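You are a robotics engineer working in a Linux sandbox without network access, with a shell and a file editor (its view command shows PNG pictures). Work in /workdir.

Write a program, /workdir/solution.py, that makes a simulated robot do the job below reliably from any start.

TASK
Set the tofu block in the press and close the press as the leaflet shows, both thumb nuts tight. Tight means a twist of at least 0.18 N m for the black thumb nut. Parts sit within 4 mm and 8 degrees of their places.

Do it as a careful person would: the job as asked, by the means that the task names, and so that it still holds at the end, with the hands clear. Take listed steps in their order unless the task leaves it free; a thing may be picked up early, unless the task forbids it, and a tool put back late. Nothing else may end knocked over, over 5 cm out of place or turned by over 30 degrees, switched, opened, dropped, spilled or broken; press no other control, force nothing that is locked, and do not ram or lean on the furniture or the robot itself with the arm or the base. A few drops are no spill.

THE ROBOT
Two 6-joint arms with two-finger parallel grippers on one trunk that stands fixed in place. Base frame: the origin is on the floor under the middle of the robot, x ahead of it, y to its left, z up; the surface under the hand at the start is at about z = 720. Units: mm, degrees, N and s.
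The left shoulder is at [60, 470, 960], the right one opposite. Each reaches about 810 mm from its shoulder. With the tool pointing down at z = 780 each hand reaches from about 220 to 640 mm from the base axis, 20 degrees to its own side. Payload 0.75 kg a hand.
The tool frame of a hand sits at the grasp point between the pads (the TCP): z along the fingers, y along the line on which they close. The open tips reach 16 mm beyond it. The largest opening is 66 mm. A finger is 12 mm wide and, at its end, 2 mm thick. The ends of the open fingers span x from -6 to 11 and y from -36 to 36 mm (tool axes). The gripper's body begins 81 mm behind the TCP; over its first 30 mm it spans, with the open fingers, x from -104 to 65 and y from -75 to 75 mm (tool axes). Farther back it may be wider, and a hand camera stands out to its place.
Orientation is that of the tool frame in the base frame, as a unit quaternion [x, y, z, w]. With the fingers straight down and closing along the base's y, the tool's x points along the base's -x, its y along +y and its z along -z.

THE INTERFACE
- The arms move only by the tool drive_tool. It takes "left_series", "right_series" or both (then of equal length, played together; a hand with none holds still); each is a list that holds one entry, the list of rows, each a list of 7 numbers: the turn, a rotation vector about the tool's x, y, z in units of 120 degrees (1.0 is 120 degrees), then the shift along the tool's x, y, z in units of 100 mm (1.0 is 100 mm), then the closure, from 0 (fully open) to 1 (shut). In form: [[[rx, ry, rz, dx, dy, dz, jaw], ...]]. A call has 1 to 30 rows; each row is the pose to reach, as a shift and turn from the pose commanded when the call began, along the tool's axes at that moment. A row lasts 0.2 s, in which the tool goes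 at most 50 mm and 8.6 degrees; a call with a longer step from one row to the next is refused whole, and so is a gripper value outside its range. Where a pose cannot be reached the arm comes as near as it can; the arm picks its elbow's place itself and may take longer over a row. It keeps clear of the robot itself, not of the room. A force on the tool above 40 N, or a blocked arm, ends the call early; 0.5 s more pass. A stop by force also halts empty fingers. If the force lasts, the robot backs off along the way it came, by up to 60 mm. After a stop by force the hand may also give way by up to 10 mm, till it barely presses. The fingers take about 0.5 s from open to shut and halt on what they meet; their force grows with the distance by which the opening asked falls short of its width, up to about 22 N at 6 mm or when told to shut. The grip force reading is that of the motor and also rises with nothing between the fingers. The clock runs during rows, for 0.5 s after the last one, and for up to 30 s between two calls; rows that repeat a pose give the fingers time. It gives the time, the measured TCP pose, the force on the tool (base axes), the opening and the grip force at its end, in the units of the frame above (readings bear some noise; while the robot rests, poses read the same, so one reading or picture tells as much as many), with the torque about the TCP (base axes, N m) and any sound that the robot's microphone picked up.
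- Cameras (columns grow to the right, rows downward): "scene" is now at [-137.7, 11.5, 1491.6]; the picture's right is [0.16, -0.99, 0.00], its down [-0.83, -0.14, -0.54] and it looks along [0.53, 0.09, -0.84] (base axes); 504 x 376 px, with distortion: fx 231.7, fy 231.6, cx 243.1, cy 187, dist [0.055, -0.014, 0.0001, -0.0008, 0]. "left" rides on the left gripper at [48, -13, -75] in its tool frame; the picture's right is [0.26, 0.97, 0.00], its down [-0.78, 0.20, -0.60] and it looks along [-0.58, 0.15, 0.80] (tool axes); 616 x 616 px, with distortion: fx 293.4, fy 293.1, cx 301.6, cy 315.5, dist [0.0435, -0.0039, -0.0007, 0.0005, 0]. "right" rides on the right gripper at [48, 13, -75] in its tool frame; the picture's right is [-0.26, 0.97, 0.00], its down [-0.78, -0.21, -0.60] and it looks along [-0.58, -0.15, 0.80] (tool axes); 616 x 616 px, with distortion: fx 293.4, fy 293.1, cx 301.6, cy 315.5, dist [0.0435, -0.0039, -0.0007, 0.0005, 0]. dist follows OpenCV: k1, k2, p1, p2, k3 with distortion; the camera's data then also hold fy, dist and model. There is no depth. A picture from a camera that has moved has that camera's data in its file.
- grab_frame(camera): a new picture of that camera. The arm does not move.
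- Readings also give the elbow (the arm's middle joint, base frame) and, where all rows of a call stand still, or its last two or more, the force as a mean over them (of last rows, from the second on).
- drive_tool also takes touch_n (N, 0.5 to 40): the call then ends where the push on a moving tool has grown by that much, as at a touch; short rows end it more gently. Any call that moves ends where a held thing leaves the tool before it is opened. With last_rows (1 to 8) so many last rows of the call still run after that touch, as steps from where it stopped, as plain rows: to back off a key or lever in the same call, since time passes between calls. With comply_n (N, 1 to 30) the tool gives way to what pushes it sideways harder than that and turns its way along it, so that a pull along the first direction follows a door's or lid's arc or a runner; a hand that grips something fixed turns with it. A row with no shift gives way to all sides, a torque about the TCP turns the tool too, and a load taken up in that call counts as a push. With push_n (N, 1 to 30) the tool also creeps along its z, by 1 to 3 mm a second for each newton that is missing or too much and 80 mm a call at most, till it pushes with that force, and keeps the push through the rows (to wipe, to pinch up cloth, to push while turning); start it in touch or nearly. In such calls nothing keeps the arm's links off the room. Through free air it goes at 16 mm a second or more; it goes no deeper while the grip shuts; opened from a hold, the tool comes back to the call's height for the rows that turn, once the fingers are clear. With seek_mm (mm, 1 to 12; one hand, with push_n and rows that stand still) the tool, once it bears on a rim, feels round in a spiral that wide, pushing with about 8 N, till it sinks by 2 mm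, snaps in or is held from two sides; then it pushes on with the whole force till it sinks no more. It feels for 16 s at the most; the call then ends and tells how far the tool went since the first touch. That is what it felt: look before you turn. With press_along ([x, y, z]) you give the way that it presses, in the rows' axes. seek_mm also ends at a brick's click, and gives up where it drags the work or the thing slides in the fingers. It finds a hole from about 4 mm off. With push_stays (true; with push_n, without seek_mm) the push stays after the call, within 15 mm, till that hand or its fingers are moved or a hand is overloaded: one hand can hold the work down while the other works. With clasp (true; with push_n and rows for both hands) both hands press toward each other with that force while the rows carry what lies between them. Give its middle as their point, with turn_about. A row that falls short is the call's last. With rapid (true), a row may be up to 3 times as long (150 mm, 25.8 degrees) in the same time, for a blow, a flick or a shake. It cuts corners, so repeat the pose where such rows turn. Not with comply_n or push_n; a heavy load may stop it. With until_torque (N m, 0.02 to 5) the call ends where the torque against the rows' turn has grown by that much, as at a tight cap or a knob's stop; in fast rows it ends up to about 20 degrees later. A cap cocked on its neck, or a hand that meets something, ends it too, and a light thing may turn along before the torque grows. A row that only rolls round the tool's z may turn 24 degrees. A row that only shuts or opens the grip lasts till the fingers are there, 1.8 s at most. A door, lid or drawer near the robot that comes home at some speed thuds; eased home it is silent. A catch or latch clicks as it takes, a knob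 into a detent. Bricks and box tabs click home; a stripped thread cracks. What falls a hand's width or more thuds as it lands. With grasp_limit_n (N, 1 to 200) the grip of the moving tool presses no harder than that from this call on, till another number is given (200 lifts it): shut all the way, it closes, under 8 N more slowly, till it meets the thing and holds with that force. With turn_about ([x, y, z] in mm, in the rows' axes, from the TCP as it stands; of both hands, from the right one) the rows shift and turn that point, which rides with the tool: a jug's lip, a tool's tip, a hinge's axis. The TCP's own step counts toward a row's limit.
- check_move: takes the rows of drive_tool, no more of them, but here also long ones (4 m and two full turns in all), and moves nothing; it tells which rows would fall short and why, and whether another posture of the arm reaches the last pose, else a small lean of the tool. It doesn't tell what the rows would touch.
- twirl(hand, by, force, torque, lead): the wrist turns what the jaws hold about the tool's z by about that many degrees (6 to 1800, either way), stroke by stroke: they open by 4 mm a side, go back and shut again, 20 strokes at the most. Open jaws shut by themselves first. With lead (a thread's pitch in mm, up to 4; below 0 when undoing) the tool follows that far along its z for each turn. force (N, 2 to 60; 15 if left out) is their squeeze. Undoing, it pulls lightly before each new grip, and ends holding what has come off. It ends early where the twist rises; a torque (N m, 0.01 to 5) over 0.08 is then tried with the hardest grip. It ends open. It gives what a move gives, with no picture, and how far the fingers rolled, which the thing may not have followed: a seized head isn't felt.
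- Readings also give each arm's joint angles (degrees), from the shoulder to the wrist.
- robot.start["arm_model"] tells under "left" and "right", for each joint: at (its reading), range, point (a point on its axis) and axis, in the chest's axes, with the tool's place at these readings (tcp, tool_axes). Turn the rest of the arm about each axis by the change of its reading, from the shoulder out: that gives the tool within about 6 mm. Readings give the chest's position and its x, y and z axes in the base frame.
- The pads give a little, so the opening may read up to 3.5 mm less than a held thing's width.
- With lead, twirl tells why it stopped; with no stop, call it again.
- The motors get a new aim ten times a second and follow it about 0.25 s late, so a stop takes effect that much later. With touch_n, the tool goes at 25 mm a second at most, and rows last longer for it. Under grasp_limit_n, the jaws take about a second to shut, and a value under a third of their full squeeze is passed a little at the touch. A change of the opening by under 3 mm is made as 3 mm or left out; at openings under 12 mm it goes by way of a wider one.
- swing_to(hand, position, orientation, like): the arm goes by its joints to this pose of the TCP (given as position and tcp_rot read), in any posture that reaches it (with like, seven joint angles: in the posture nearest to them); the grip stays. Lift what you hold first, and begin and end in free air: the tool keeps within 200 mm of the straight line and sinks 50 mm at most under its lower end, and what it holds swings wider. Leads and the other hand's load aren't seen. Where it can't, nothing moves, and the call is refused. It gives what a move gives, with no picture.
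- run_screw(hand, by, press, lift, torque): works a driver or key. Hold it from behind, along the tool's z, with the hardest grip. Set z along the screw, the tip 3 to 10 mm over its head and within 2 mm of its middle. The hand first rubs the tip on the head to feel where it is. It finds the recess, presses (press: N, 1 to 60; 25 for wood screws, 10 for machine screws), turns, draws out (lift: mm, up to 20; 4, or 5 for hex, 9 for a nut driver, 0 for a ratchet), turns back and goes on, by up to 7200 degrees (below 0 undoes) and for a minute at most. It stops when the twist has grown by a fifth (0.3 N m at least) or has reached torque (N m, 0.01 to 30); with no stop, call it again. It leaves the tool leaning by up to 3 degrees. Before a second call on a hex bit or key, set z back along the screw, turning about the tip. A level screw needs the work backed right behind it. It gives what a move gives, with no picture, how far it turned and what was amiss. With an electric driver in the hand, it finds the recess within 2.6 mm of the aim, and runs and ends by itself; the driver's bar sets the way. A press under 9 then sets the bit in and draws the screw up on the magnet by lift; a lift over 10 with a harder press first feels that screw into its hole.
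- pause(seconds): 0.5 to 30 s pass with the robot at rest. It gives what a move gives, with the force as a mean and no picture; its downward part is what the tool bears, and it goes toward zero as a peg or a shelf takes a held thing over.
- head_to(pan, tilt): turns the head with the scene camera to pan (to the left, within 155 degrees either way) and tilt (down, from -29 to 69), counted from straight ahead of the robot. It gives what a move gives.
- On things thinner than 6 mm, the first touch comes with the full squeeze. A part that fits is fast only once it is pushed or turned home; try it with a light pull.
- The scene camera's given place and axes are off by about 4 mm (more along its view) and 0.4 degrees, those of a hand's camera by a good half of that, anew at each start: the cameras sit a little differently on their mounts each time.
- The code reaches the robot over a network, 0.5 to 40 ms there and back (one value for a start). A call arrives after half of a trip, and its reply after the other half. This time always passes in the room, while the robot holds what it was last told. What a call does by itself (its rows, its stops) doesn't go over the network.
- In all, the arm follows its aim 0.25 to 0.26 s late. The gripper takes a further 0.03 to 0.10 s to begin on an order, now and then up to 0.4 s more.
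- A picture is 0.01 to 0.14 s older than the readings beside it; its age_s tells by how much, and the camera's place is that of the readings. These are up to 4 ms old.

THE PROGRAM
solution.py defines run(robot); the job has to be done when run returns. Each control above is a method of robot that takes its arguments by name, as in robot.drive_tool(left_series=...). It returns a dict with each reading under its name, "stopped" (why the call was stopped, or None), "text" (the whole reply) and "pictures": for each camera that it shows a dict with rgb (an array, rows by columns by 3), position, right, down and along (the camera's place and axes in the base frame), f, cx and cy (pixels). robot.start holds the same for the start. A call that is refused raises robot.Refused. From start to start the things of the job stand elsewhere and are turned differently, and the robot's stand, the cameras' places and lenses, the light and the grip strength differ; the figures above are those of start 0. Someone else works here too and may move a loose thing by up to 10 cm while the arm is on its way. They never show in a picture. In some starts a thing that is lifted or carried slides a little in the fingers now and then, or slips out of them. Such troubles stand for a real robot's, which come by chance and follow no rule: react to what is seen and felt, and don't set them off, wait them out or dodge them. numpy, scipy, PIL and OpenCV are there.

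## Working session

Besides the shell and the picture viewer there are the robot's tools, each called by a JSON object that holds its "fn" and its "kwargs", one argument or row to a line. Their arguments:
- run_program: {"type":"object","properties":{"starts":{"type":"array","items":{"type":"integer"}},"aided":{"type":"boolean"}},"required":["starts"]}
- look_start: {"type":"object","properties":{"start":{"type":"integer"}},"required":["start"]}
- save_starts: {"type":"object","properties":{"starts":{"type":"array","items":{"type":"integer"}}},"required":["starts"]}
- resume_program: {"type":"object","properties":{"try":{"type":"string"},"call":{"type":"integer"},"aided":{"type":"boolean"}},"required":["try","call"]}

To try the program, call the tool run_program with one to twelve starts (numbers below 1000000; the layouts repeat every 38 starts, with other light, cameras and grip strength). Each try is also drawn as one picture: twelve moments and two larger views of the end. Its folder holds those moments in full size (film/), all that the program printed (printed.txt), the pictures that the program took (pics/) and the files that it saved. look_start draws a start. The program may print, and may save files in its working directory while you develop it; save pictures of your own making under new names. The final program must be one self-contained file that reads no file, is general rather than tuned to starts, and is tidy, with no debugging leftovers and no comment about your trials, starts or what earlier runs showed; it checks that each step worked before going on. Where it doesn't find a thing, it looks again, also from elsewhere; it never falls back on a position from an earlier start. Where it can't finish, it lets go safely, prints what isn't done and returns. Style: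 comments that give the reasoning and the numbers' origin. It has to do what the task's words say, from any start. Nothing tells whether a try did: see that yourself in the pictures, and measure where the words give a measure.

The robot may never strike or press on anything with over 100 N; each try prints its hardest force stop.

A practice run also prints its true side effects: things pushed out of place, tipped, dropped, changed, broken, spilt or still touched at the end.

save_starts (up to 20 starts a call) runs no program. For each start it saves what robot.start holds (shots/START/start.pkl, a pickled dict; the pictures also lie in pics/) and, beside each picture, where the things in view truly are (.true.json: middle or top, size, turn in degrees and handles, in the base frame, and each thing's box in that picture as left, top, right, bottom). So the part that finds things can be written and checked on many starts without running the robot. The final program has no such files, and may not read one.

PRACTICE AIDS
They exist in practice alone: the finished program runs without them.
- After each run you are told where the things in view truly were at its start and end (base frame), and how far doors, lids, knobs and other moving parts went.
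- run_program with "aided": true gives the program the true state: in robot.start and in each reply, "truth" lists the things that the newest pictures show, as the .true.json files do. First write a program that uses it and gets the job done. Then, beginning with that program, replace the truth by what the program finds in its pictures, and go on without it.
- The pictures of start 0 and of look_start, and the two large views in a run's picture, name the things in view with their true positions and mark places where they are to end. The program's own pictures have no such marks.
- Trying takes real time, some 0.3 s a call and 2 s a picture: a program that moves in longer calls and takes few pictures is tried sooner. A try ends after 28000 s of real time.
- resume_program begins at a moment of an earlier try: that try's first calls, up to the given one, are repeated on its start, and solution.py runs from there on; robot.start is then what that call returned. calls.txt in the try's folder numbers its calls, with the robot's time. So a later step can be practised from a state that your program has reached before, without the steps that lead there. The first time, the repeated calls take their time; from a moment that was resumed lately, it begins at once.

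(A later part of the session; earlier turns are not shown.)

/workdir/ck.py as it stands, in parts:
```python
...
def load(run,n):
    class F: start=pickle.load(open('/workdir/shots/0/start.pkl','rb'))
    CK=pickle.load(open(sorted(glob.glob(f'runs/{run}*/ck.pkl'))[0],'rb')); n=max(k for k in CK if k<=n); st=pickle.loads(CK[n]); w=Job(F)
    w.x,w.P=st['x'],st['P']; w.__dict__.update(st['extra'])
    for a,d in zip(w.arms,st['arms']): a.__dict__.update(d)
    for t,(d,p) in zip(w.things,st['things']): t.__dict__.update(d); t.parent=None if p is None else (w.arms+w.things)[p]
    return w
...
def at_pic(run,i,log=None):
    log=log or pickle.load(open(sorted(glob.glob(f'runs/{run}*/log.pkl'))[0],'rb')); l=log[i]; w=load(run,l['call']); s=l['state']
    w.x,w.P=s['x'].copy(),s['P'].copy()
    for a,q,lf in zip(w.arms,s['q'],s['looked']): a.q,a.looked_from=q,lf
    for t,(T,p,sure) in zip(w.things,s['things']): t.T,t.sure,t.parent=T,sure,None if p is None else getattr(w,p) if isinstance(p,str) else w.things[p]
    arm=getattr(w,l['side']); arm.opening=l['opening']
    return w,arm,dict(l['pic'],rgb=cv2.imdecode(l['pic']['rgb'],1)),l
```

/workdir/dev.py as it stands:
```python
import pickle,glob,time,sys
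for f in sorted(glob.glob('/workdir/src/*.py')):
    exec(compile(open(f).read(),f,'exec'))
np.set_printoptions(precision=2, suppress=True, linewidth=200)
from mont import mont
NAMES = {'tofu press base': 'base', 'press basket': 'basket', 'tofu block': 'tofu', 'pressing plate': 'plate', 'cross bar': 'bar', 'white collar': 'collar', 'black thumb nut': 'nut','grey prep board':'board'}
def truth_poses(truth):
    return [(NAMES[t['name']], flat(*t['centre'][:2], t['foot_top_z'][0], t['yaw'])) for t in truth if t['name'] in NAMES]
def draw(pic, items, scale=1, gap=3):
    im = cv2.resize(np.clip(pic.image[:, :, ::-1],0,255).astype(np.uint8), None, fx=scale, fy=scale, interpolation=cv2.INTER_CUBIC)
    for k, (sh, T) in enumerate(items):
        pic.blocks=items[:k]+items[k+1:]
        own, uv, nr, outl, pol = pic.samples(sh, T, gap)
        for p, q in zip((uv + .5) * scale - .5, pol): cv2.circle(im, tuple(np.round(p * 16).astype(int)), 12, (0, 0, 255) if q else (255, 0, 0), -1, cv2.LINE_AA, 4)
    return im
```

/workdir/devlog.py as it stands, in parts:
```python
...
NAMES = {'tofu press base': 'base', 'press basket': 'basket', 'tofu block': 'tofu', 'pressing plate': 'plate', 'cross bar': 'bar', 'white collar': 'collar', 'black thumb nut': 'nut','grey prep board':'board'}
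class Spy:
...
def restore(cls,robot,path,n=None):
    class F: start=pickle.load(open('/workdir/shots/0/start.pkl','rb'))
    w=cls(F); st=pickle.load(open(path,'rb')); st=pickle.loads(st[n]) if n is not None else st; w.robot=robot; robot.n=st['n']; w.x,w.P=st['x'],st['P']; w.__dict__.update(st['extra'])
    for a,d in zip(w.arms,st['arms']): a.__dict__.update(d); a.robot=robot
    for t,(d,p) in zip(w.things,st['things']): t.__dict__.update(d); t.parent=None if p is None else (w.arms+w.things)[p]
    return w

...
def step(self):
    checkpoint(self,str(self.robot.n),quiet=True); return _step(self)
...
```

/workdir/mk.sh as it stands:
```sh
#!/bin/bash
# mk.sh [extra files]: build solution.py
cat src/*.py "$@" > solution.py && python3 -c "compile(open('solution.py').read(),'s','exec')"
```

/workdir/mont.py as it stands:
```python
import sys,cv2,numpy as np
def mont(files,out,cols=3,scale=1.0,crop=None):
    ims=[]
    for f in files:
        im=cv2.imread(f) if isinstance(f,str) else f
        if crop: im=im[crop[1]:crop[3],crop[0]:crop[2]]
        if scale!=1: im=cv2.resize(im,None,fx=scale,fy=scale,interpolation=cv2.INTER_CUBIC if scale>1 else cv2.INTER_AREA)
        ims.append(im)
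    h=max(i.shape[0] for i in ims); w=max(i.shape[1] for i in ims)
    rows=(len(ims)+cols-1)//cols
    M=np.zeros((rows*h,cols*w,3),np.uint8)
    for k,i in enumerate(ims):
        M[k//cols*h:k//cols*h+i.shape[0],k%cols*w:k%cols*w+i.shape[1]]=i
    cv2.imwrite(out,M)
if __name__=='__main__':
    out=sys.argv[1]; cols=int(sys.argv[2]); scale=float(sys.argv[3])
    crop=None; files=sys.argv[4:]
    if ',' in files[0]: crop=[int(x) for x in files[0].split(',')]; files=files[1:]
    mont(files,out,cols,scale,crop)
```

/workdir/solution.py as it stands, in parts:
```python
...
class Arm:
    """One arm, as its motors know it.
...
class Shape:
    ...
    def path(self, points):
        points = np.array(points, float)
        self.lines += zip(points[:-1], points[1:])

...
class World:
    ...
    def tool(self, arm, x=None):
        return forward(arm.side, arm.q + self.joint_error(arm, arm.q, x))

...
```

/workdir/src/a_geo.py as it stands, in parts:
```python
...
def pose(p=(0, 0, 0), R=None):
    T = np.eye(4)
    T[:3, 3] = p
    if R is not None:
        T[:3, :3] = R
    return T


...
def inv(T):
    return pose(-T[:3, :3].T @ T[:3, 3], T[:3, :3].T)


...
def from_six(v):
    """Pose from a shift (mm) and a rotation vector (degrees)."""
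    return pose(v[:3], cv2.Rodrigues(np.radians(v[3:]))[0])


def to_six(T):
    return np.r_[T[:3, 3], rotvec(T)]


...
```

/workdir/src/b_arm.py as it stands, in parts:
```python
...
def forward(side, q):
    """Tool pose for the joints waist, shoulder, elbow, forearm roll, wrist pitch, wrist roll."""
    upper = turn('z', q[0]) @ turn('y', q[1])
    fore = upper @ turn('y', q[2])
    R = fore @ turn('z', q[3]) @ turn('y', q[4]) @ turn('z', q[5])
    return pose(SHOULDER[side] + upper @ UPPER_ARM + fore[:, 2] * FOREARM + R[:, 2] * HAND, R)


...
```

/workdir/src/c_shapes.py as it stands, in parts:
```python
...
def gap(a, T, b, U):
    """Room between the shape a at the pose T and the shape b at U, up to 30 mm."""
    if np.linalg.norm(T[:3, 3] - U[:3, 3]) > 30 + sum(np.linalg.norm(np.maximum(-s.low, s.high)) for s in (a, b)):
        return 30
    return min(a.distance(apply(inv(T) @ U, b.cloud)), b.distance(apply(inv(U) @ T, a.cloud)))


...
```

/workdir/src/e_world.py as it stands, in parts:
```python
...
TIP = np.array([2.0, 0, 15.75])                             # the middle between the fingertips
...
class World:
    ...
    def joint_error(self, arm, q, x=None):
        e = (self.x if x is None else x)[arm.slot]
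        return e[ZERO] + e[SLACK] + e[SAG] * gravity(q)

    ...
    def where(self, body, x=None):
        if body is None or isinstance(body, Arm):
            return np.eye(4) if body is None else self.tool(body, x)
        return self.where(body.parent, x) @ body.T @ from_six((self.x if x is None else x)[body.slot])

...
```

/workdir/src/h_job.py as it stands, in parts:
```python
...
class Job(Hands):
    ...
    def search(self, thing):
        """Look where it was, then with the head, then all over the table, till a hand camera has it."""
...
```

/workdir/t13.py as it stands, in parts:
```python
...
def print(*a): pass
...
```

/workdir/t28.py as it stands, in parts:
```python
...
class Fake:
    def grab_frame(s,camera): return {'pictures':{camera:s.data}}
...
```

```bash
cd /workdir; export OMP_NUM_THREADS=1 OPENBLAS_NUM_THREADS=1; awk '$1>=52 && $1<=68' runs/035_start6/trace.txt; python3 - <<'E'
from ck import *
TR=pickle.load(open('runs/035_start6/tr.pkl','rb'))
w,arm,d,l=at_pic('035_start6',15)
b=w.basket
for t in TR:
    if 56<=t['n']<=59:
        print(t['n'])
        for q in t['path']:
            T=forward('left',q+w.joint_error(arm,q)); B=T@b.T
            print(T[:3,3].round(), to_six(B).round(), round(gap(b.shape,B,w.base.shape,w.where(w.base)),1))
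E
ls runs/035_start6/film
```

```text
52 105.9 real 1.8 left rows 6 [522.2, 316.0, 801.0] F [1.2, -1.0, 1.0] M [0.02, 0.12, 0.0] open 23.2 grip 0.1 pics 0
54 108.5 real 3.4 left rows 8 [521.1, 315.6, 772.3] F [0.9, 0.5, 1.4] M [0.0, 0.09, 0.02] open 23.2 grip 0.0 pics 0
55 109.6 real 3.1 left rows 2 [521.2, 315.5, 771.8] F [1.4, -0.2, 8.2] M [0.13, 0.14, -0.01] open 1.9 grip 29.9 pics 0
56 111.1 real 2.2 left rows 5 [522.2, 315.2, 801.4] F [-0.5, 0.2, -3.3] M [-0.05, -0.09, -0.01] open 1.9 grip 30.4 pics 0
58 117.6 real 11.4 left rows 20 [464.6, 63.5, 824.2] F [0.3, 0.0, 5.3] M [-0.16, 0.11, -0.01] open 1.9 grip 29.8 pics 0
61 127.1 real 10.7 left rows 20 [521.4, 320.1, 819.9] F [0.1, -1.3, 0.6] M [0.06, 0.07, -0.02] open 1.9 grip 30.0 pics 0
62 127.8 real 1.8 left rows 1 [521.7, 320.1, 819.1] F [0.4, -0.3, 1.3] M [0.07, 0.06, -0.03] open 1.9 grip 30.3 pics 0
63 130.4 real 4.7 left rows 10 [521.8, 319.8, 781.6] F [1.0, -0.7, 0.8] M [0.04, 0.04, 0.0] open 1.9 grip 29.9 pics 0
64 131.5 real 1.4 left rows 2 [521.7, 319.0, 781.6] F [-0.1, 0.3, 0.9] M [0.06, 0.06, -0.04] open 23.0 grip 0.1 pics 0
65 133.0 real 1.8 left rows 5 [524.5, 335.8, 840.2] F [0.2, 0.8, -1.7] M [-0.04, -0.05, 0.0] open 23.0 grip 0.1 pics 0
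66 134.1 real 1.5 left rows 2 [524.9, 335.6, 841.8] F [0.8, -0.4, -1.2] M [-0.04, -0.07, 0.02] open 65.9 grip 0.0 pics 0
68 136.4 real 2.0 left rows 5 [528.4, 351.5, 900.2] F [0.0, -0.9, -2.3] M [-0.01, -0.09, 0.01] open 65.9 grip 0.0 pics 0
56
[525. 314. 779.] [488. 286. 736.  -0.  -0.  80.] 30.0
[525. 314. 787.] [488. 286. 743.  -0.  -0.  80.] 30
[525. 314. 794.] [488. 286. 751.  -0.  -0.  80.] 30
[525. 314. 802.] [488. 286. 758.  -0.  -0.  80.] 30
58
[526. 314. 826.] [489. 285. 783.  -0.  -0.  80.] 30
[526. 314. 851.] [489. 285. 807.  -0.  -0.  80.] 30
[526. 314. 875.] [489. 285. 832.  -0.  -0.  80.] 30
[526. 314. 900.] [489. 285. 857.  -0.  -0.  80.] 30
[520. 291. 900.] [483. 262. 857.  -0.   0.  81.] 30
[514. 268. 900.] [478. 238. 857.  -0.   0.  82.] 30.0
[509. 245. 900.] [473. 214. 857.  -0.   0.  83.] 30.0
[503. 222. 900.] [468. 191. 857.  -0.   0.  84.] 30.0
[497. 199. 900.] [463. 167. 857.   0.   0.  85.] 22.4
[492. 176. 900.] [458. 144. 857.   0.   0.  86.] 22.4
[486. 153. 900.] [453. 120. 857.   0.   0.  87.] 22.3
[481. 130. 900.] [448.  97. 857.   0.   0.  88.] 22.4
[475. 107. 900.] [442.  73. 857.   0.   0.  89.] 22.4
[469.  85. 900.] [437.  50. 857.   0.   0.  90.] 22.3
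[464.  62. 900.] [432.  27. 857.   0.   0.  91.] 22.2
[464.  62. 879.] [432.  27. 836.   0.   0.  91.] 18.4
[464.  62. 859.] [432.  27. 815.   0.   0.  91.] 18.3
[464.  62. 838.] [432.  27. 795.   0.   0.  91.] 18.3
[464.  62. 817.] [432.  27. 774.   0.   0.  91.] 18.3
00_0s.png
01_14s.png
02_31s.png
03_50s.png
04_65s.png
05_78s.png
06_90s.png
07_103s.png
08_118s.png
09_144s.png
10_161s.png
11_171s.png
```

```bash
cd /workdir; export OMP_NUM_THREADS=1 OPENBLAS_NUM_THREADS=1; cat > t49.py <<'E'
from dev import *
import re
rows=[]
for f in sorted(glob.glob('runs/0[23]*/out.txt')):
    if int(f[5:8])<24: continue
    prev=None; kind=None; k=0
    for l in open(f):
        if l.startswith('==') : prev=None; kind=l.split()[2] if len(l.split())>2 else ''; k=0
        m=re.search(r'held \[([^\]]*)\]',l)
        if m:
            G=from_six(np.array(m.group(1).split(),float)); k+=1
            if prev is not None:
                d=to_six(inv(pose(TIP))@inv(G)@prev@pose(TIP))
                if np.linalg.norm(d[:3])>3 or np.linalg.norm(d[3:])>4: print(f[5:16],kind,k,l.split()[0],d.round(1))
            prev=G
E
python3 t49.py | head -80; grep -B8 -A8 "base is not" runs/026_start26/out.txt | cut -c1-170
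```

```text
026_start13 nut 2 pic148 [ 0.5  0.   1.1 -0.2  4.4  0.2]
026_start3/ plate 2 pic59 [-0.4 -0.3  2.   0.4  4.3 -0. ]
028_start13 basket 5 pic14 [ 0.1  0.3 -0.3 -4.3  0.1 -0.3]
028_start13 tofu 3 pic23 [ 0.3 -0.5  4.4  1.5  1.   0.2]
028_start7/ tofu 3 pic31 [ 0.2 -0.3  5.6  1.1  0.9 -0. ]
031_start10 basket 2 pic37 [-0.5 -0.   0.6  0.1 -6.1  0.1]
031_start10 plate 2 pic54 [-1.1 -0.2  4.3 -2.6  0.5 -0.3]
031_start4/ basket 2 pic23 [-0.2 -0.   0.6  0.1 -4.4 -0. ]
031_start5/ plate 3 pic57 [-3.4 -0.1  1.6  0.5  0.8 -0. ]
033_start12 4.5 2 pic11 [-0.5 -0.7  4.6 -0.6 -3.4 -0.1]
033_start14 4.5 2 pic11 [-0.4 -0.9  3.   3.  -2.9 -0.3]
033_start22 3.5 2 pic16 [ 0.1 -0.2  5.5  0.7  0.3 -0.1]
033_start23 3.5 2 pic13 [ 0.1 -0.3  9.4  0.8  0.4  0. ]
033_start23 5.5 2 pic18 [-0.   0.   4.8 -0.4  0.1  0. ]
033_start4/ 4.5 2 pic10 [ 0.1 -0.2  4.6  1.1  0.1  0. ]
033_start4/ 3.5 2 pic15 [ 0.   0.3  1.1  4.  -0.   0.1]
034_start24 (7, 2 pic6 [-0.3  0.6  2.4  4.7 -1.6  0.3]
034_start25 (5.5, 2 pic11 [ 0.  -0.7 16.4 -3.8  0.7 -0.1]
035_start13 collar 4 pic85 [ 0.9  0.1 -0.5 -2.2  7.4  0. ]
035_start6/ basket 2 pic16 [ -2.4   0.    9.3   0.3 -17.2  -0.4]
   settle [-2.78  0.9   0.29] z -2.4
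   sink [ 0.83 -1.03  3.14] [-5.3, 2.2, 5.3]
  pic20 [65] l z746 base0.89 plat0.95 bask0.90 coll1.00 | held [  -1.9   -3.3   14.4 -154.3  -87.4   -7. ] rel [189.9  78.6   2.1 -30.8   0.5] true [191.  80.   1.  89.]
  pic21 [69] l z807 base0.93 boar0.66 bar1.00 plat0.99 bask0.97 coll0.96
-- call 69 t 96.4
== base left 59 [412.  97. 729.]
  pic22 [71] l z828 base0.98 boar0.61! bar0.99 nut0.91
  pic23 [74] l z762 base0.51! boar0.59! bar0.95 nut0.84
== SETBACK the base is not as it was
-- call 78 t 110.4
== base left 59 [412.  97. 729.]
  pic24 [80] l z828 base0.98 boar0.63 bar0.98 nut0.88
  pic25 [83] l z767 base0.65 boar0.57! bar0.97
   settle [-2.26  1.65  0.02] z -2.5
   settle [ 2.34 -2.16 -0.09] z -0.5
   settle [ 0.86 -1.82 -0.15] z -1.4
   settle [ 0.25 -0.99 -0.19] z -1.8
```

```bash
cd /workdir; cat > exp17.py <<'E'

def run(robot):
    spy=Spy(robot)
    w=restore(Job,spy,'/workdir/runs/035_start6/ck.pkl',46)
    f0=Arm.follow
    def follow(self,path):
        if w.basket.parent is self and len(path)>12:
            for a,b in ((0,6),(6,8),(8,10),(10,12),(12,15),(15,99)):
                f0(self,path[a:b])
                r=spy.grab_frame(camera='scene')
                print(a,b,w.tool(self)[:3,3].round(),r['left_force'],[(u['name'][-6:],u['centre'],u['yaw'],u['tilt']) for u in r['truth'] if NAMES.get(u['name']) in('base','basket','bar')])
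            raise SystemExit
        f0(self,path)
    Arm.follow=follow
    try: w.step()
    except SystemExit: pass
    builtins.print(open('out.txt').read())
E
./mk.sh devlog.py exp17.py; tail -3 solution.py
```

```text
    try: w.step()
    except SystemExit: pass
    builtins.print(open('out.txt').read())
```

{"fn": "resume_program", "kwargs": {
  "try": "035_start6",
  "call": 46,
  "aided": true
}}

```text
start 6: the program crashed; ended at 114 s after 13 calls; force stops 0; side effects: press basket is still touched; picture: runs/036_start6/film.png
truly, at the start (base frame, mm): press basket middle [484.0, 286.0, 752.0], turned -99.0 degrees; tofu block middle [326.0, 327.0, 747.0], turned -128.0 degrees; pressing plate middle [304.0, 128.0, 743.0], turned 12.0 degrees; cross bar middle [437.0, -205.0, 745.0], turned -90.0 degrees; white collar middle [257.0, 229.0, 734.0], turned -140.0 degrees; white collar middle [346.0, -50.0, 734.0], turned -163.0 degrees; black thumb nut middle [497.0, -193.0, 740.0], turned -163.0 degrees; black thumb nut middle [355.0, -365.0, 731.0], turned 165.0 degrees; grey prep board middle [407.0, 20.0, 729.0], turned -90.0 degrees; tofu press base middle [487.0, 20.0, 782.0], turned -90.0 degrees
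truly, at the end (base frame, mm): press basket middle [476.0, 258.0, 845.0], turned -98.0 degrees; tofu block middle [326.0, 327.0, 747.0], turned -128.0 degrees; pressing plate middle [304.0, 128.0, 743.0], turned 12.0 degrees; cross bar middle [437.0, -205.0, 745.0], turned -90.0 degrees; white collar middle [257.0, 229.0, 734.0], turned -140.0 degrees; white collar middle [346.0, -50.0, 734.0], turned -163.0 degrees; black thumb nut middle [497.0, -193.0, 740.0], turned -163.0 degrees; black thumb nut middle [355.0, -365.0, 731.0], turned 165.0 degrees; black sign middle [268.0, -565.0, 762.0], turned -90.0 degrees; tofu press base middle [429.0, 28.0, 782.0], turned -89.0 degrees; sign foot middle [267.0, -565.0, 731.0], turned -90.0 degrees; grey prep board middle [407.0, 20.0, 729.0], turned -90.0 degrees; toothpick cup middle [267.0, -670.0, 755.0], turned 90.0 degrees; tofu press leaflet middle [738.0, 23.0, 853.0], turned -83.0 degrees; green napkin middle [471.0, -605.0, 738.0], its own corners [[543.0, -727.0, 721.0], [516.0, -637.0, 721.0], [410.0, -557.0, 722.0], [541.0, -621.0, 721.0]], 21% lying open; red pusher middle [342.0, 590.0, 763.0], turned -90.0 degrees
Traceback (most recent call last):
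  File "solution.py", line 2047, in run
    try: w.step()
         ~~~~~~^^
  File "solution.py", line 2031, in step
    checkpoint(self,str(self.robot.n),quiet=True); return _step(self)
                                                          ~~~~~^^^^^^
  File "solution.py", line 1911, in step
    return self.install(groups[0])
           ~~~~~~~~~~~~^^^^^^^^^^^
  File "solution.py", line 1791, in install
    return self.carry(part, route, self.base, self.start_nut if part.kind == 'nut' else partial(self.place, entry=entry - seat))
           ~~~~~~~~~~^^^^^^^^^^^^^^^^^^^^^^^^^^^^^^^^^^^^^^^^^^^^^^^^^^^^^^^^^^^^^^^^^^^^^^^^^^^^^^^^^^^^^^^^^^^^^^^^^^^^^^^^^^^
  File "solution.py", line 1728, in carry
    finish(route.arm, thing, support, spot)
    ~~~~~~^^^^^^^^^^^^^^^^^^^^^^^^^^^^^^^^^
  File "solution.py", line 1580, in place
    self.bring(arm, thing, support, spot, entry + 30)
    ~~~~~~~~~~^^^^^^^^^^^^^^^^^^^^^^^^^^^^^^^^^^^^^^^
  File "solution.py", line 1573, in bring
    self.travel(arm, raised(self.where(support) @ spot, height) @ inv(thing.T))
    ~~~~~~~~~~~^^^^^^^^^^^^^^^^^^^^^^^^^^^^^^^^^^^^^^^^^^^^^^^^^^^^^^^^^^^^^^^^
  File "solution.py", line 1481, in travel
    return self.go(arm, *over, T, step=25 if self.load(arm) else 40)
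           ~~~~~~~^^^^^^^^^^^^^^^^^^^^^^^^^^^^^^^^^^^^^^^^^^^^^^^^^^
  File "solution.py", line 1459, in go
    arm.follow(path[1:])
    ~~~~~~~~~~^^^^^^^^^^
  File "solution.py", line 2043, in follow
    print(a,b,w.tool(self)[:3,3].round(),r['left_force'],[(u['name'][-6:],u['centre'],u['yaw'],u['tilt']) for u in r['truth'] if NAMES.get(u['name']) in('base','basket','bar')])
                                         ~^^^^^^^^^^^^^^
KeyError: 'left_force'
```

```bash
cd /workdir; export OMP_NUM_THREADS=1; cat runs/036_start6/trace.txt; cat runs/036_start6/out.txt; python3 - <<'E'
from ck import *
TR=pickle.load(open('runs/036_start6/tr.pkl','rb'))
w,arm,d,l=at_pic('035_start6',15)
b=w.basket
for t in TR[-1:]:
        print(t['n'])
        for q in t['path']:
            T=forward('left',q+w.joint_error(arm,q)); B=T@b.T
            print(T[:3,3].round(), to_six(B).round(), round(gap(b.shape,B,w.base.shape,w.where(w.base)),1))
E
sed -n 55,62p runs/035_start6/calls.txt | cut -c1-400
```

```text
47 95.8 real 7.3 left rows 20 [430.5, 161.9, 900.0] F [3.6, -3.7, -0.5] M [0.03, -0.04, 0.01] open 65.9 grip 0.1 pics 0
48 100.3 real 6.0 left rows 20 [522.6, 315.7, 861.7] F [0.8, -0.4, 1.5] M [0.02, 0.07, -0.01] open 65.9 grip 0.1 pics 0
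49 101.1 real 0.8 left rows 1 [522.7, 316.1, 860.3] F [0.6, 0.0, 1.4] M [0.07, 0.09, 0.01] open 65.9 grip 0.0 pics 0
51 102.7 real 2.3 left rows 2 [521.6, 316.7, 857.7] F [-2.5, 0.8, 0.8] M [-0.01, -0.08, -0.02] open 23.2 grip 0.1 pics 0
52 104.4 real 2.7 left rows 6 [521.8, 315.6, 800.9] F [1.2, -0.4, 1.6] M [0.02, 0.08, 0.02] open 23.2 grip 0.2 pics 0
54 107.1 real 3.2 left rows 8 [520.3, 315.5, 771.5] F [-0.6, 0.7, 1.7] M [0.03, 0.07, 0.01] open 23.2 grip 0.0 pics 0
55 108.2 real 2.8 left rows 2 [520.3, 315.2, 771.2] F [-2.0, 0.6, 2.0] M [0.11, -0.02, -0.01] open 1.9 grip 30.6 pics 0
56 109.7 real 2.6 left rows 5 [520.9, 315.0, 800.8] F [0.0, 0.0, -2.5] M [-0.02, -0.1, 0.03] open 1.9 grip 30.1 pics 0
58 113.7 real 5.9 left rows 7 [510.2, 269.6, 900.0] F [-4.0, 1.7, -1.1] M [-0.01, -0.07, 0.02] open 1.9 grip 30.1 pics 0
-- call 46 t 0
== install basket left 6 [ 34. -32.  43.   0. 180.   0.]
  pic0 [50] l z860 boar1.00 tofu0.88 bask0.95
  pic1 [53] l z801 boar1.00 tofu0.83 bask0.97
   sink [ 0.91 -0.26] 1.7
   gripped 1.9 30.6
  pic2 [57] l z801 boar1.00 tofu0.84 bask0.97 | held [ 34.  -31.6  42.1   0.  180.    0.3] rel [257.1 -59.1  29.9 -10.5   0.2] true [257.  -59.5  30.  -10. ]
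55 109.6 s drive_tool
56 111.1 s drive_tool
57 111.1 s grab_frame
58 117.6 s drive_tool
59 117.6 s grab_frame
60 120.8 s grab_frame
61 127.1 s drive_tool
62 127.8 s drive_toolTraceback (most recent call last):
  File "<stdin>", line 2, in <module>
FileNotFoundError: [Errno 2] No such file or directory: 'runs/036_start6/tr.pkl'
```

View /workdir/runs/036_start6/film.png

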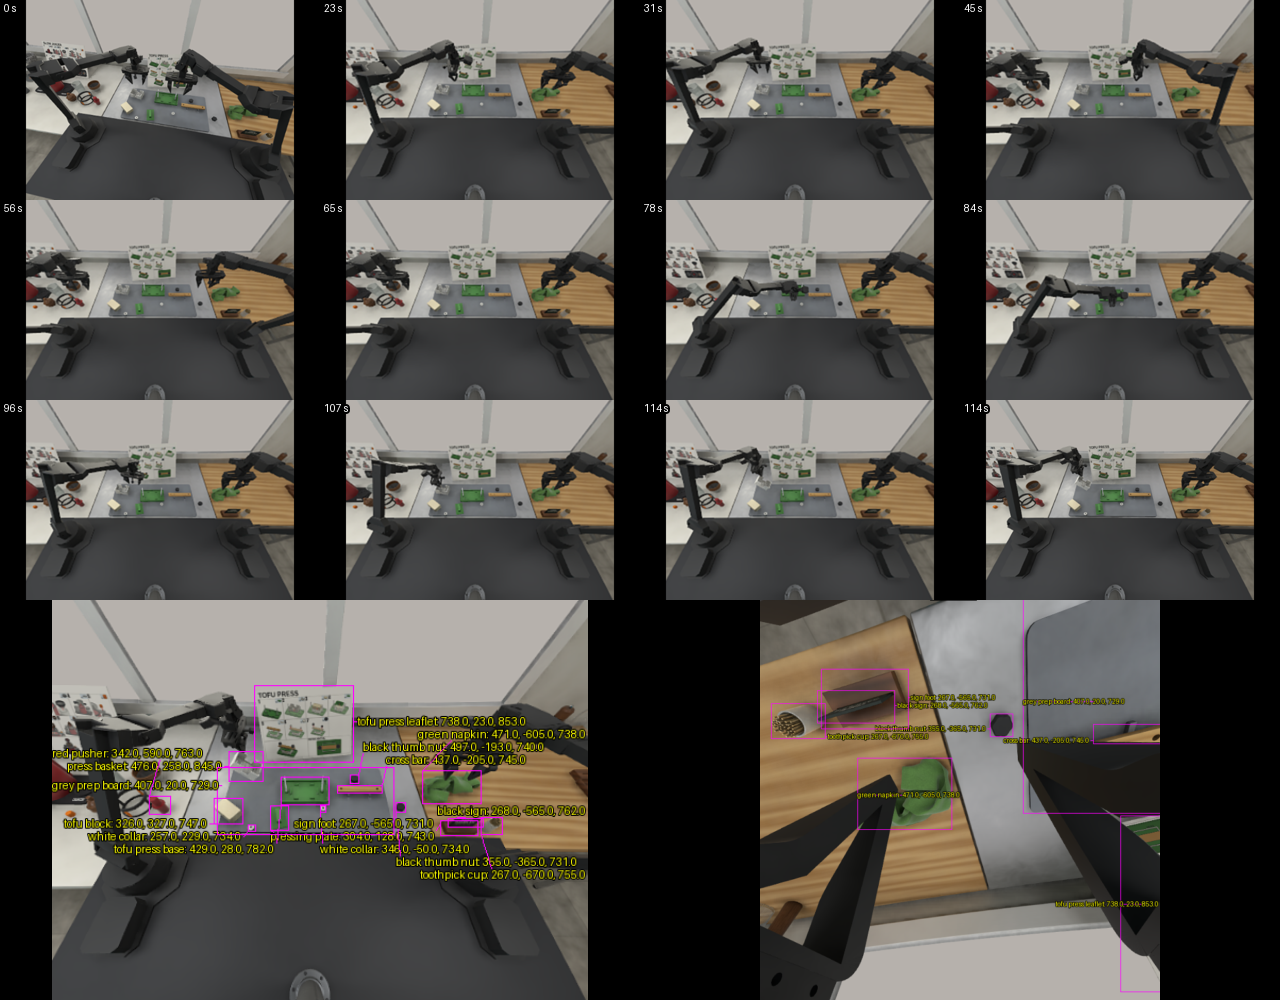

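```bash
cd /workdir; ls runs/036_start6/film runs/036_start6/pics; python3 - <<'E'
import cv2,glob
f=sorted(glob.glob('runs/036_start6/film/*'))[-1]
im=cv2.imread(f); print(im.shape)
h,w=im.shape[:2]
cv2.imwrite('v/a.png',cv2.resize(im[int(.2*h):int(.6*h),int(.2*w):int(.6*w)],None,fx=5,fy=5,interpolation=cv2.INTER_CUBIC))
E
```

```text
runs/036_start6/film:
00_0s.png
01_23s.png
02_31s.png
03_45s.png
04_56s.png
05_65s.png
06_78s.png
07_84s.png
08_96s.png
09_107s.png
10_114s.png
11_114s.png

runs/036_start6/pics:
059_left.json
059_left.png
065_left.json
065_left.png
068_left.json
068_left.png
073_left.json
073_left.png
076_scene.json
076_scene.png
(400, 640, 3)
```

View /workdir/v/a.png

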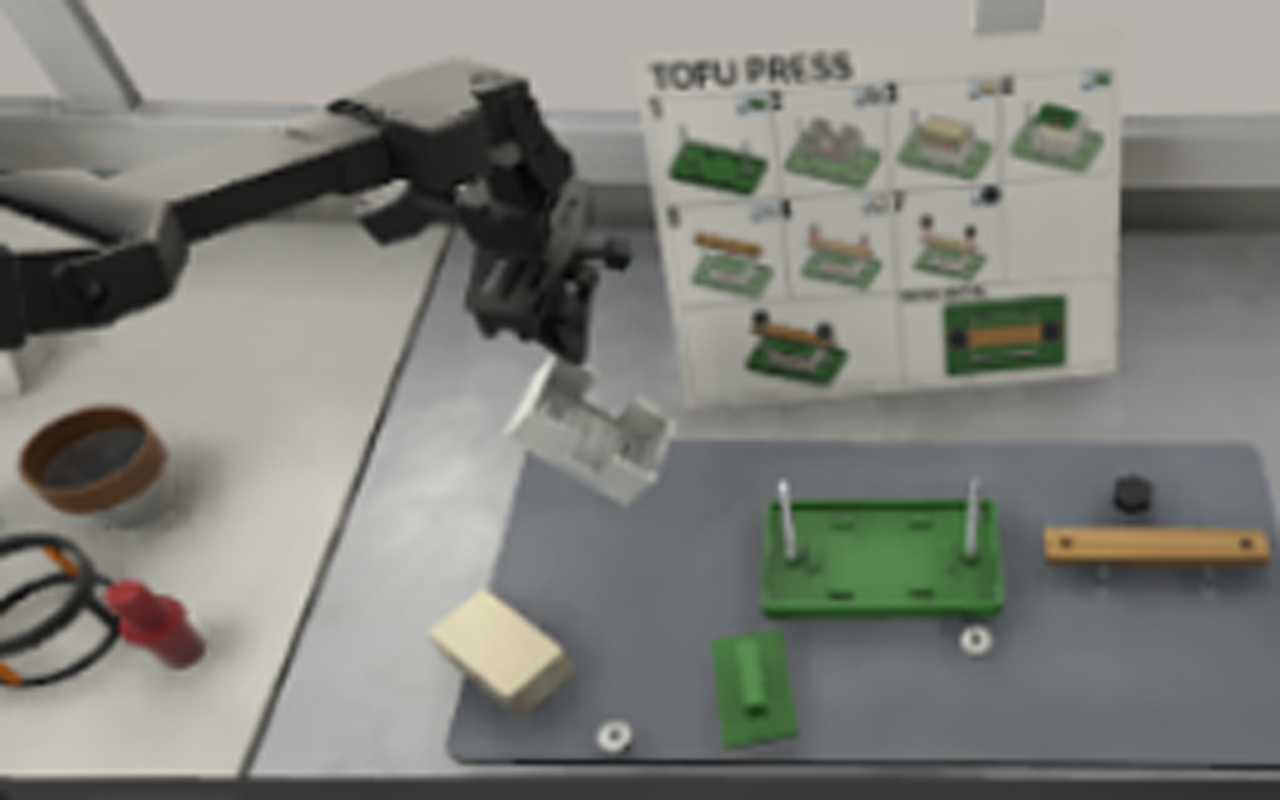

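```bash
cd /workdir; cat exp16.py; for s in 13 19 33; do echo "### $s"; grep -n -B3 -A6 "dropped" runs/035_start$s/out.txt | grep -A9 -B1 "nut0\|nut est" | grep -i "dropped\|nut est\|sound" | cut -c1-230 | head -12; done
```

```text
# ---- dev: drop each thing once on its way
RNG=np.random.default_rng(); DROPPED=Counter(); STEPS=140
_bring=Hands.bring
def bring(self,arm,thing,support,spot,height):
    if DROPPED[thing]>={'collar':2,'nut':1}.get(thing.kind,0) or support is not self.base: return _bring(self,arm,thing,support,spot,height)
    DROPPED[thing]+=1; thing.bound_for=self.where(support)@spot
    self.go(arm,raised(self.tool(arm),30),step=8); self.look(arm)
    now=self.tool(arm); goal=raised(self.where(support)@spot,height)@inv(thing.T)
    top=raised(now,max(0,min(SAFE,goal[2,3]+20)-now[2,3])); way=unit((goal-now)[:3,3]*[1,1,0]); far=min(RNG.uniform(10,150),np.linalg.norm((goal-now)[:2,3]))
    lean=from_six(np.r_[0,0,0,unit(np.r_[RNG.normal(size=2),0])*RNG.uniform(0,22)])[:3,:3]
    mid=pose(top[:3,3]+way*far*0.7,lean@top[:3,:3]); end=pose(top[:3,3]+way*(far*0.7+40),lean@top[:3,:3])
    self.go(arm,top,mid,step=25); arm.jaw=max(0,1-(arm.opening+14)/66); self.go(arm,end,step=20); arm.lost=True
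    print('== DROP',thing.kind,'from',self.where(thing)[:3,3].round(),'tilt',round(tilt_of(self.where(thing))))
    raise Setback('dropped %d'%sum(DROPPED.values()))
Hands.bring=bring
Job.screw=lambda self,*a,**k: False
### 13
93-   [154] sound ['heard: thud']
95:== SETBACK dropped 1
105-   [174] sound ['heard: thud']
107:== SETBACK dropped 2
116-   [194] sound ['heard: thud']
118:== SETBACK dropped 3
127-   [213] sound ['heard: thud']
129:== SETBACK dropped 4
204-   [340] sound ['heard: thud']
206:== SETBACK dropped 5
207-   [341] sound ['heard: thud, thud, thud, thud']
208-  pic98 [344] l z958 base0.88 boar0.64 bar0.80 plat0.47! bask0.98 nut0.92 nut0.09! coll1.00 || nut est [333.  12. 741.   0.] true [[686, 159, 16, 90], [451, -192, 740, 0]]
### 19
102:== SETBACK dropped 1
111-   [182] sound ['heard: thud']
113:== SETBACK dropped 2
139-   [225] sound ['heard: thud']
141:== SETBACK dropped 3
151:== SETBACK dropped 4
176-   [287] sound ['heard: thud']
178:== SETBACK dropped 5
179-  pic85 [293] r z971 base0.91 boar0.66 bar0.73 plat0.87 bask0.97 nut0.50! nut0.83 coll0.93 || nut est [487. -83. 741.   0.] true [[518, -107, 740, 0], [272, 30, 740, 0]]
182-  pic86 [298] r z839 base1.00 boar0.79 nut0.82 || nut est [ 517. -105.  741.    0.] true [[518, -107, 740, 0], [272, 30, 740, 0]]
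183-  pic87 [301] r z778 boar0.85 nut0.86 || nut est [ 518. -105.  741.    0.] true [[518, -107, 740, 0], [272, 30, 740, 0]]
200-   [329] sound ['heard: thud, thud']
### 33
96-   [153] sound ['heard: thud']
98:== SETBACK dropped 1
107-   [172] sound ['heard: thud']
109:== SETBACK dropped 2
119-   [193] sound ['heard: thud']
121:== SETBACK dropped 3
146-   [235] sound ['heard: thud']
148:== SETBACK dropped 4
173-   [281] sound ['heard: thud']
175:== SETBACK dropped 5
176-   [282] sound ['heard: thud, thud']
177-  pic81 [287] r z960 boar0.95 || nut est [ 343. -347.  732.    0.] true [[-99, -445, 16, 90], [248, 69, 740, 0]]
```

```bash
cd /workdir; for f in runs/02[4-9]*/out.txt runs/03[01]*/out.txt; do awk -v f=$f '/^== (install|aside|base|right)/{last=$0} /left the tool/ && /STOPPED/{print f, last, "|", $1}' $f; done | cut -c1-140
```

```text
runs/024_start0/out.txt == install tofu left 25 [  2.   0.  31.   0. 180.   0.] | [93]
runs/025_start15/out.txt  | [508]
runs/026_start26/out.txt == base left 59 [412.  97. 729.] | [90]
runs/026_start26/out.txt == base left 36 [405. 105. 729.] | [109]
runs/026_start26/out.txt == install tofu left 22 [  2.   0.  31.   0. 180.   0.] | [166]
runs/028_start0/out.txt == install plate left 3 [ -2.   0.  26. 180.  -0.   0.] | [136]
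runs/028_start0/out.txt == install nut left 0 [  0.   0.  22. 180.  -0.   0.] | [489]
runs/028_start26/out.txt == base left 60 [416.  97. 729.] | [78]
runs/028_start5/out.txt == install tofu left 26 [ -2.   0.  31. 180.  -0.   0.] | [90]
runs/028_start5/out.txt == install plate left 20 [   5.    0.   25.   -0. -168.   -0.] | [127]
runs/028_start5/out.txt == install plate left 19 [   5.    0.   25.   -0. -168.   -0.] | [145]
runs/028_start7/out.txt == install bar right 18 [   7.    0.   12.   -0. -162.   -0.] | [135]
runs/031_start1/out.txt == install basket left 2 [-34.  32.  43. 180.  -0.   0.] | [72]
runs/031_start10/out.txt == install basket left 6 [-34. -32.  43. 180.  -0.   0.] | [90]
runs/031_start10/out.txt == install basket left 7 [ 34. -32.  43.   0. 180.   0.] | [111]
runs/031_start5/out.txt == install plate left 12 [   4.    0.   25.   -0. -174.   -0.] | [167]
runs/031_start5/out.txt == install nut right 4 [  0.   0.  22.   0. 180.   0.] | [317]
runs/031_start8/out.txt == install bar right 20 [-19.   0.  12. 178.  -0.  28.] | [159]
```

```bash
cd /workdir; cat > t50.py <<'E'
import re,glob,collections,numpy as np
S=collections.defaultdict(list)
for f in sorted(glob.glob('runs/0[23]*/out.txt')):
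    if int(f[5:8]) not in (28,29,30,31,32,35): continue
    kind=None
    for l in open(f):
        w=l.split()
        if l.startswith('==') and w[1] in('install','aside','right'): kind=w[2]; mode=w[1]
        if l.startswith('== base'): kind='base'; mode='b'
        if '| held' in l and kind:
            sc=re.findall(kind[:4]+r'(-?[0-9.]+)(!?)',l.split('|')[0])
            best=max([float(a) for a,b in sc if not b],default=None)
            if kind in('nut','collar') and len(sc)>1: best=min(float(a) for a,b in sc) if not any(b for a,b in sc) else -1
            S[kind,mode].append(best or 0)
            if not best: print(f[5:17],kind,mode,l[:130].rstrip())
for k,v in S.items(): print(k,len(v),np.percentile(v,[0,2,10,50]).round(2))
E
python3 t50.py | tail -60
```

```text
028_start0/o plate install   pic42 [116] l z815 base0.97 boar0.77 bar0.98 plat0.42! nut0.35! | held [  -1.4   -0.2   25.2 -179.7    0.7    6. ] rel [ 0.7  0.
028_start0/o plate install   pic43 [117] l z815 base0.96 boar0.76 bar0.99 plat0.47! nut0.37! | held [  -1.4   -0.2   25.2 -179.7    0.7    6. ] rel [ 0.8  0.
028_start13/ basket install   pic13 [44] l z781 base0.95 boar0.61! bask0.40! | held [-34.1  31.5  41.4 179.5   0.4   0.9] rel [-2.2  0.3 10.7 -0.4  0. ] true
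028_start13/ basket install   pic14 [46] l z793 base0.94 boar0.60! plat0.98 bask0.62! | held [ -34.2   30.7   41.1 -176.2    0.1   -0.7] rel [ 1.3  0.2 23.2 -
028_start13/ tofu install   pic22 [68] l z839 base0.94 boar0.54! bar0.78 plat0.74 tofu0.50! nut0.74 | held [   2.3   -0.4   29.9   -0.1 -178.8   -2.7] rel [
028_start13/ plate install   pic37 [108] l z838 base0.94 boar0.49! plat0.61! nut0.91 | held [  -2.3   -0.2   26.1 -179.2    0.4    0.1] rel [-1.   0.3 82.5
028_start13/ plate install   pic38 [109] l z838 base0.94 boar0.47! plat0.59! nut0.91 | held [  -2.3   -0.2   26.1 -179.2    0.4    0.1] rel [-1.2  0.3 82.7
028_start15/ plate install   pic35 [99] l z840 base0.95 boar0.81 plat0.52! nut0.42! | held [  -0.8    0.3   27.7 -179.4    0.5   -1.1] rel [ 0.7  0.8 82.5  0
028_start15/ plate install   pic36 [100] l z840 base0.94 boar0.82 plat0.49! nut0.38! | held [  -0.8    0.3   27.7 -179.4    0.5   -1.1] rel [ 0.8  0.8 82.6
028_start3/o collar install   pic58 [178] r z769 boar1.00 coll0.59! | held [   2.6    0.6   19.3    0.1 -179.8   -0.1] rel [-412.6 -133.4   20.5   85.5    0.8
028_start3/o nut aside   pic81 [244] r z779 base0.99 boar0.92 nut0.60! | held [  -1.8   -5.5   20.3 -142.9  -82.7  -30.7] rel [-173.5   -5.3   29.3  -61.
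028_start5/o plate install   pic47 [163] l z837 base0.97 boar0.61! plat0.38! | held [   6.2    0.1   25.    -0.2 -161.6    0.3] rel [-0.   0.9 82.5 -0.2  0.2
028_start5/o plate install   pic48 [164] l z837 base0.97 boar0.61! plat0.47! | held [   6.2    0.1   25.    -0.2 -161.6    0.3] rel [ 0.   1.  82.2 -0.2  0.2
028_start5/o plate install   pic53 [184] l z839 base0.97 boar0.61! plat0.35! | held [   5.2    0.2   24.3    0.1 -161.5    0.9] rel [ 0.2 -0.6 85.1 -0.1  0.1
028_start5/o plate install   pic54 [185] l z838 base0.97 boar0.62! plat0.49! | held [   5.2    0.2   24.3    0.1 -161.5    0.9] rel [ 0.3 -0.4 84.3 -0.1  0.1
028_start5/o plate install   pic59 [205] l z837 base0.97 boar0.61! plat0.28! | held [   6.8    0.2   24.6   -0.2 -161.7    0.6] rel [-1.1  0.4 82.5 -0.1  0.1
028_start5/o plate install   pic60 [206] l z837 base0.97 boar0.61! plat0.45! | held [   6.8    0.2   24.6   -0.2 -161.7    0.6] rel [-1.   0.5 82.2 -0.1  0.1
028_start5/o plate install   pic65 [226] l z840 base0.97 boar0.65 plat0.56! | held [   4.9    0.2   25.5   -0.2 -167.8    0.7] rel [ 0.3  1.7 85.2 -0.2  0.4]
028_start5/o plate install   pic66 [227] l z840 base0.97 boar0.66 plat0.53! | held [   4.9    0.2   25.5   -0.2 -167.8    0.7] rel [ 0.4  1.8 84.9 -0.2  0.4]
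028_start5/o plate install   pic71 [247] l z839 base0.97 boar0.66 plat0.43! | held [   5.5    0.2   25.3   -0.2 -167.8    0.7] rel [-0.6  0.8 84.  -0.3  0.1]
028_start5/o plate install   pic72 [248] l z838 base0.95 boar0.66 plat0.48! | held [   5.5    0.2   25.3   -0.2 -167.8    0.7] rel [-0.5  1.  83.2 -0.3  0.1]
028_start7/o tofu install   pic30 [92] l z843 base0.95 boar0.67 bar0.99 tofu0.45! bask0.95 nut0.90 coll0.93 | held [ -1.7   0.3  30.6 177.5   0.1   0.6] rel
031_start8/o collar install   pic75 [236] l z781 base0.99 boar0.91 bask0.98 nut0.90 coll0.62! | held [ -2.8  -1.   19.6 179.6  -0.    9.4] rel [-82.4  91.5  3
035_start13/ collar right   pic78 [277] l z777 base0.33! boar0.67 bar0.98 plat0.04! bask0.75 nut0.41! coll0.58! | held [  2.8  10.6  -5.7  39.1 -53.1  68.8]
('basket', 'install') 147 [0.   0.71 0.89 0.97]
('tofu', 'install') 132 [0.   0.79 0.84 0.88]
('plate', 'install') 152 [0.   0.   0.06 0.9 ]
('bar', 'install') 134 [0.7  0.78 0.84 0.92]
('collar', 'install') 244 [-1.   -1.    0.77  0.95]
('nut', 'install') 127 [0.65 0.71 0.74 0.81]
('nut', 'aside') 100 [-1.    0.64  0.74  0.81]
('plate', 'aside') 45 [0.72 0.9  0.95 0.97]
('collar', 'aside') 48 [0.7  0.79 0.94 0.98]
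('tofu', 'aside') 4 [0.8  0.8  0.8  0.81]
('nut', 'right') 10 [0.68 0.68 0.7  0.75]
('basket', 'aside') 4 [0.92 0.92 0.94 1.  ]
('bar', 'right') 2 [0.94 0.94 0.94 0.95]
('collar', 'right') 4 [0.   0.04 0.21 0.74]
```

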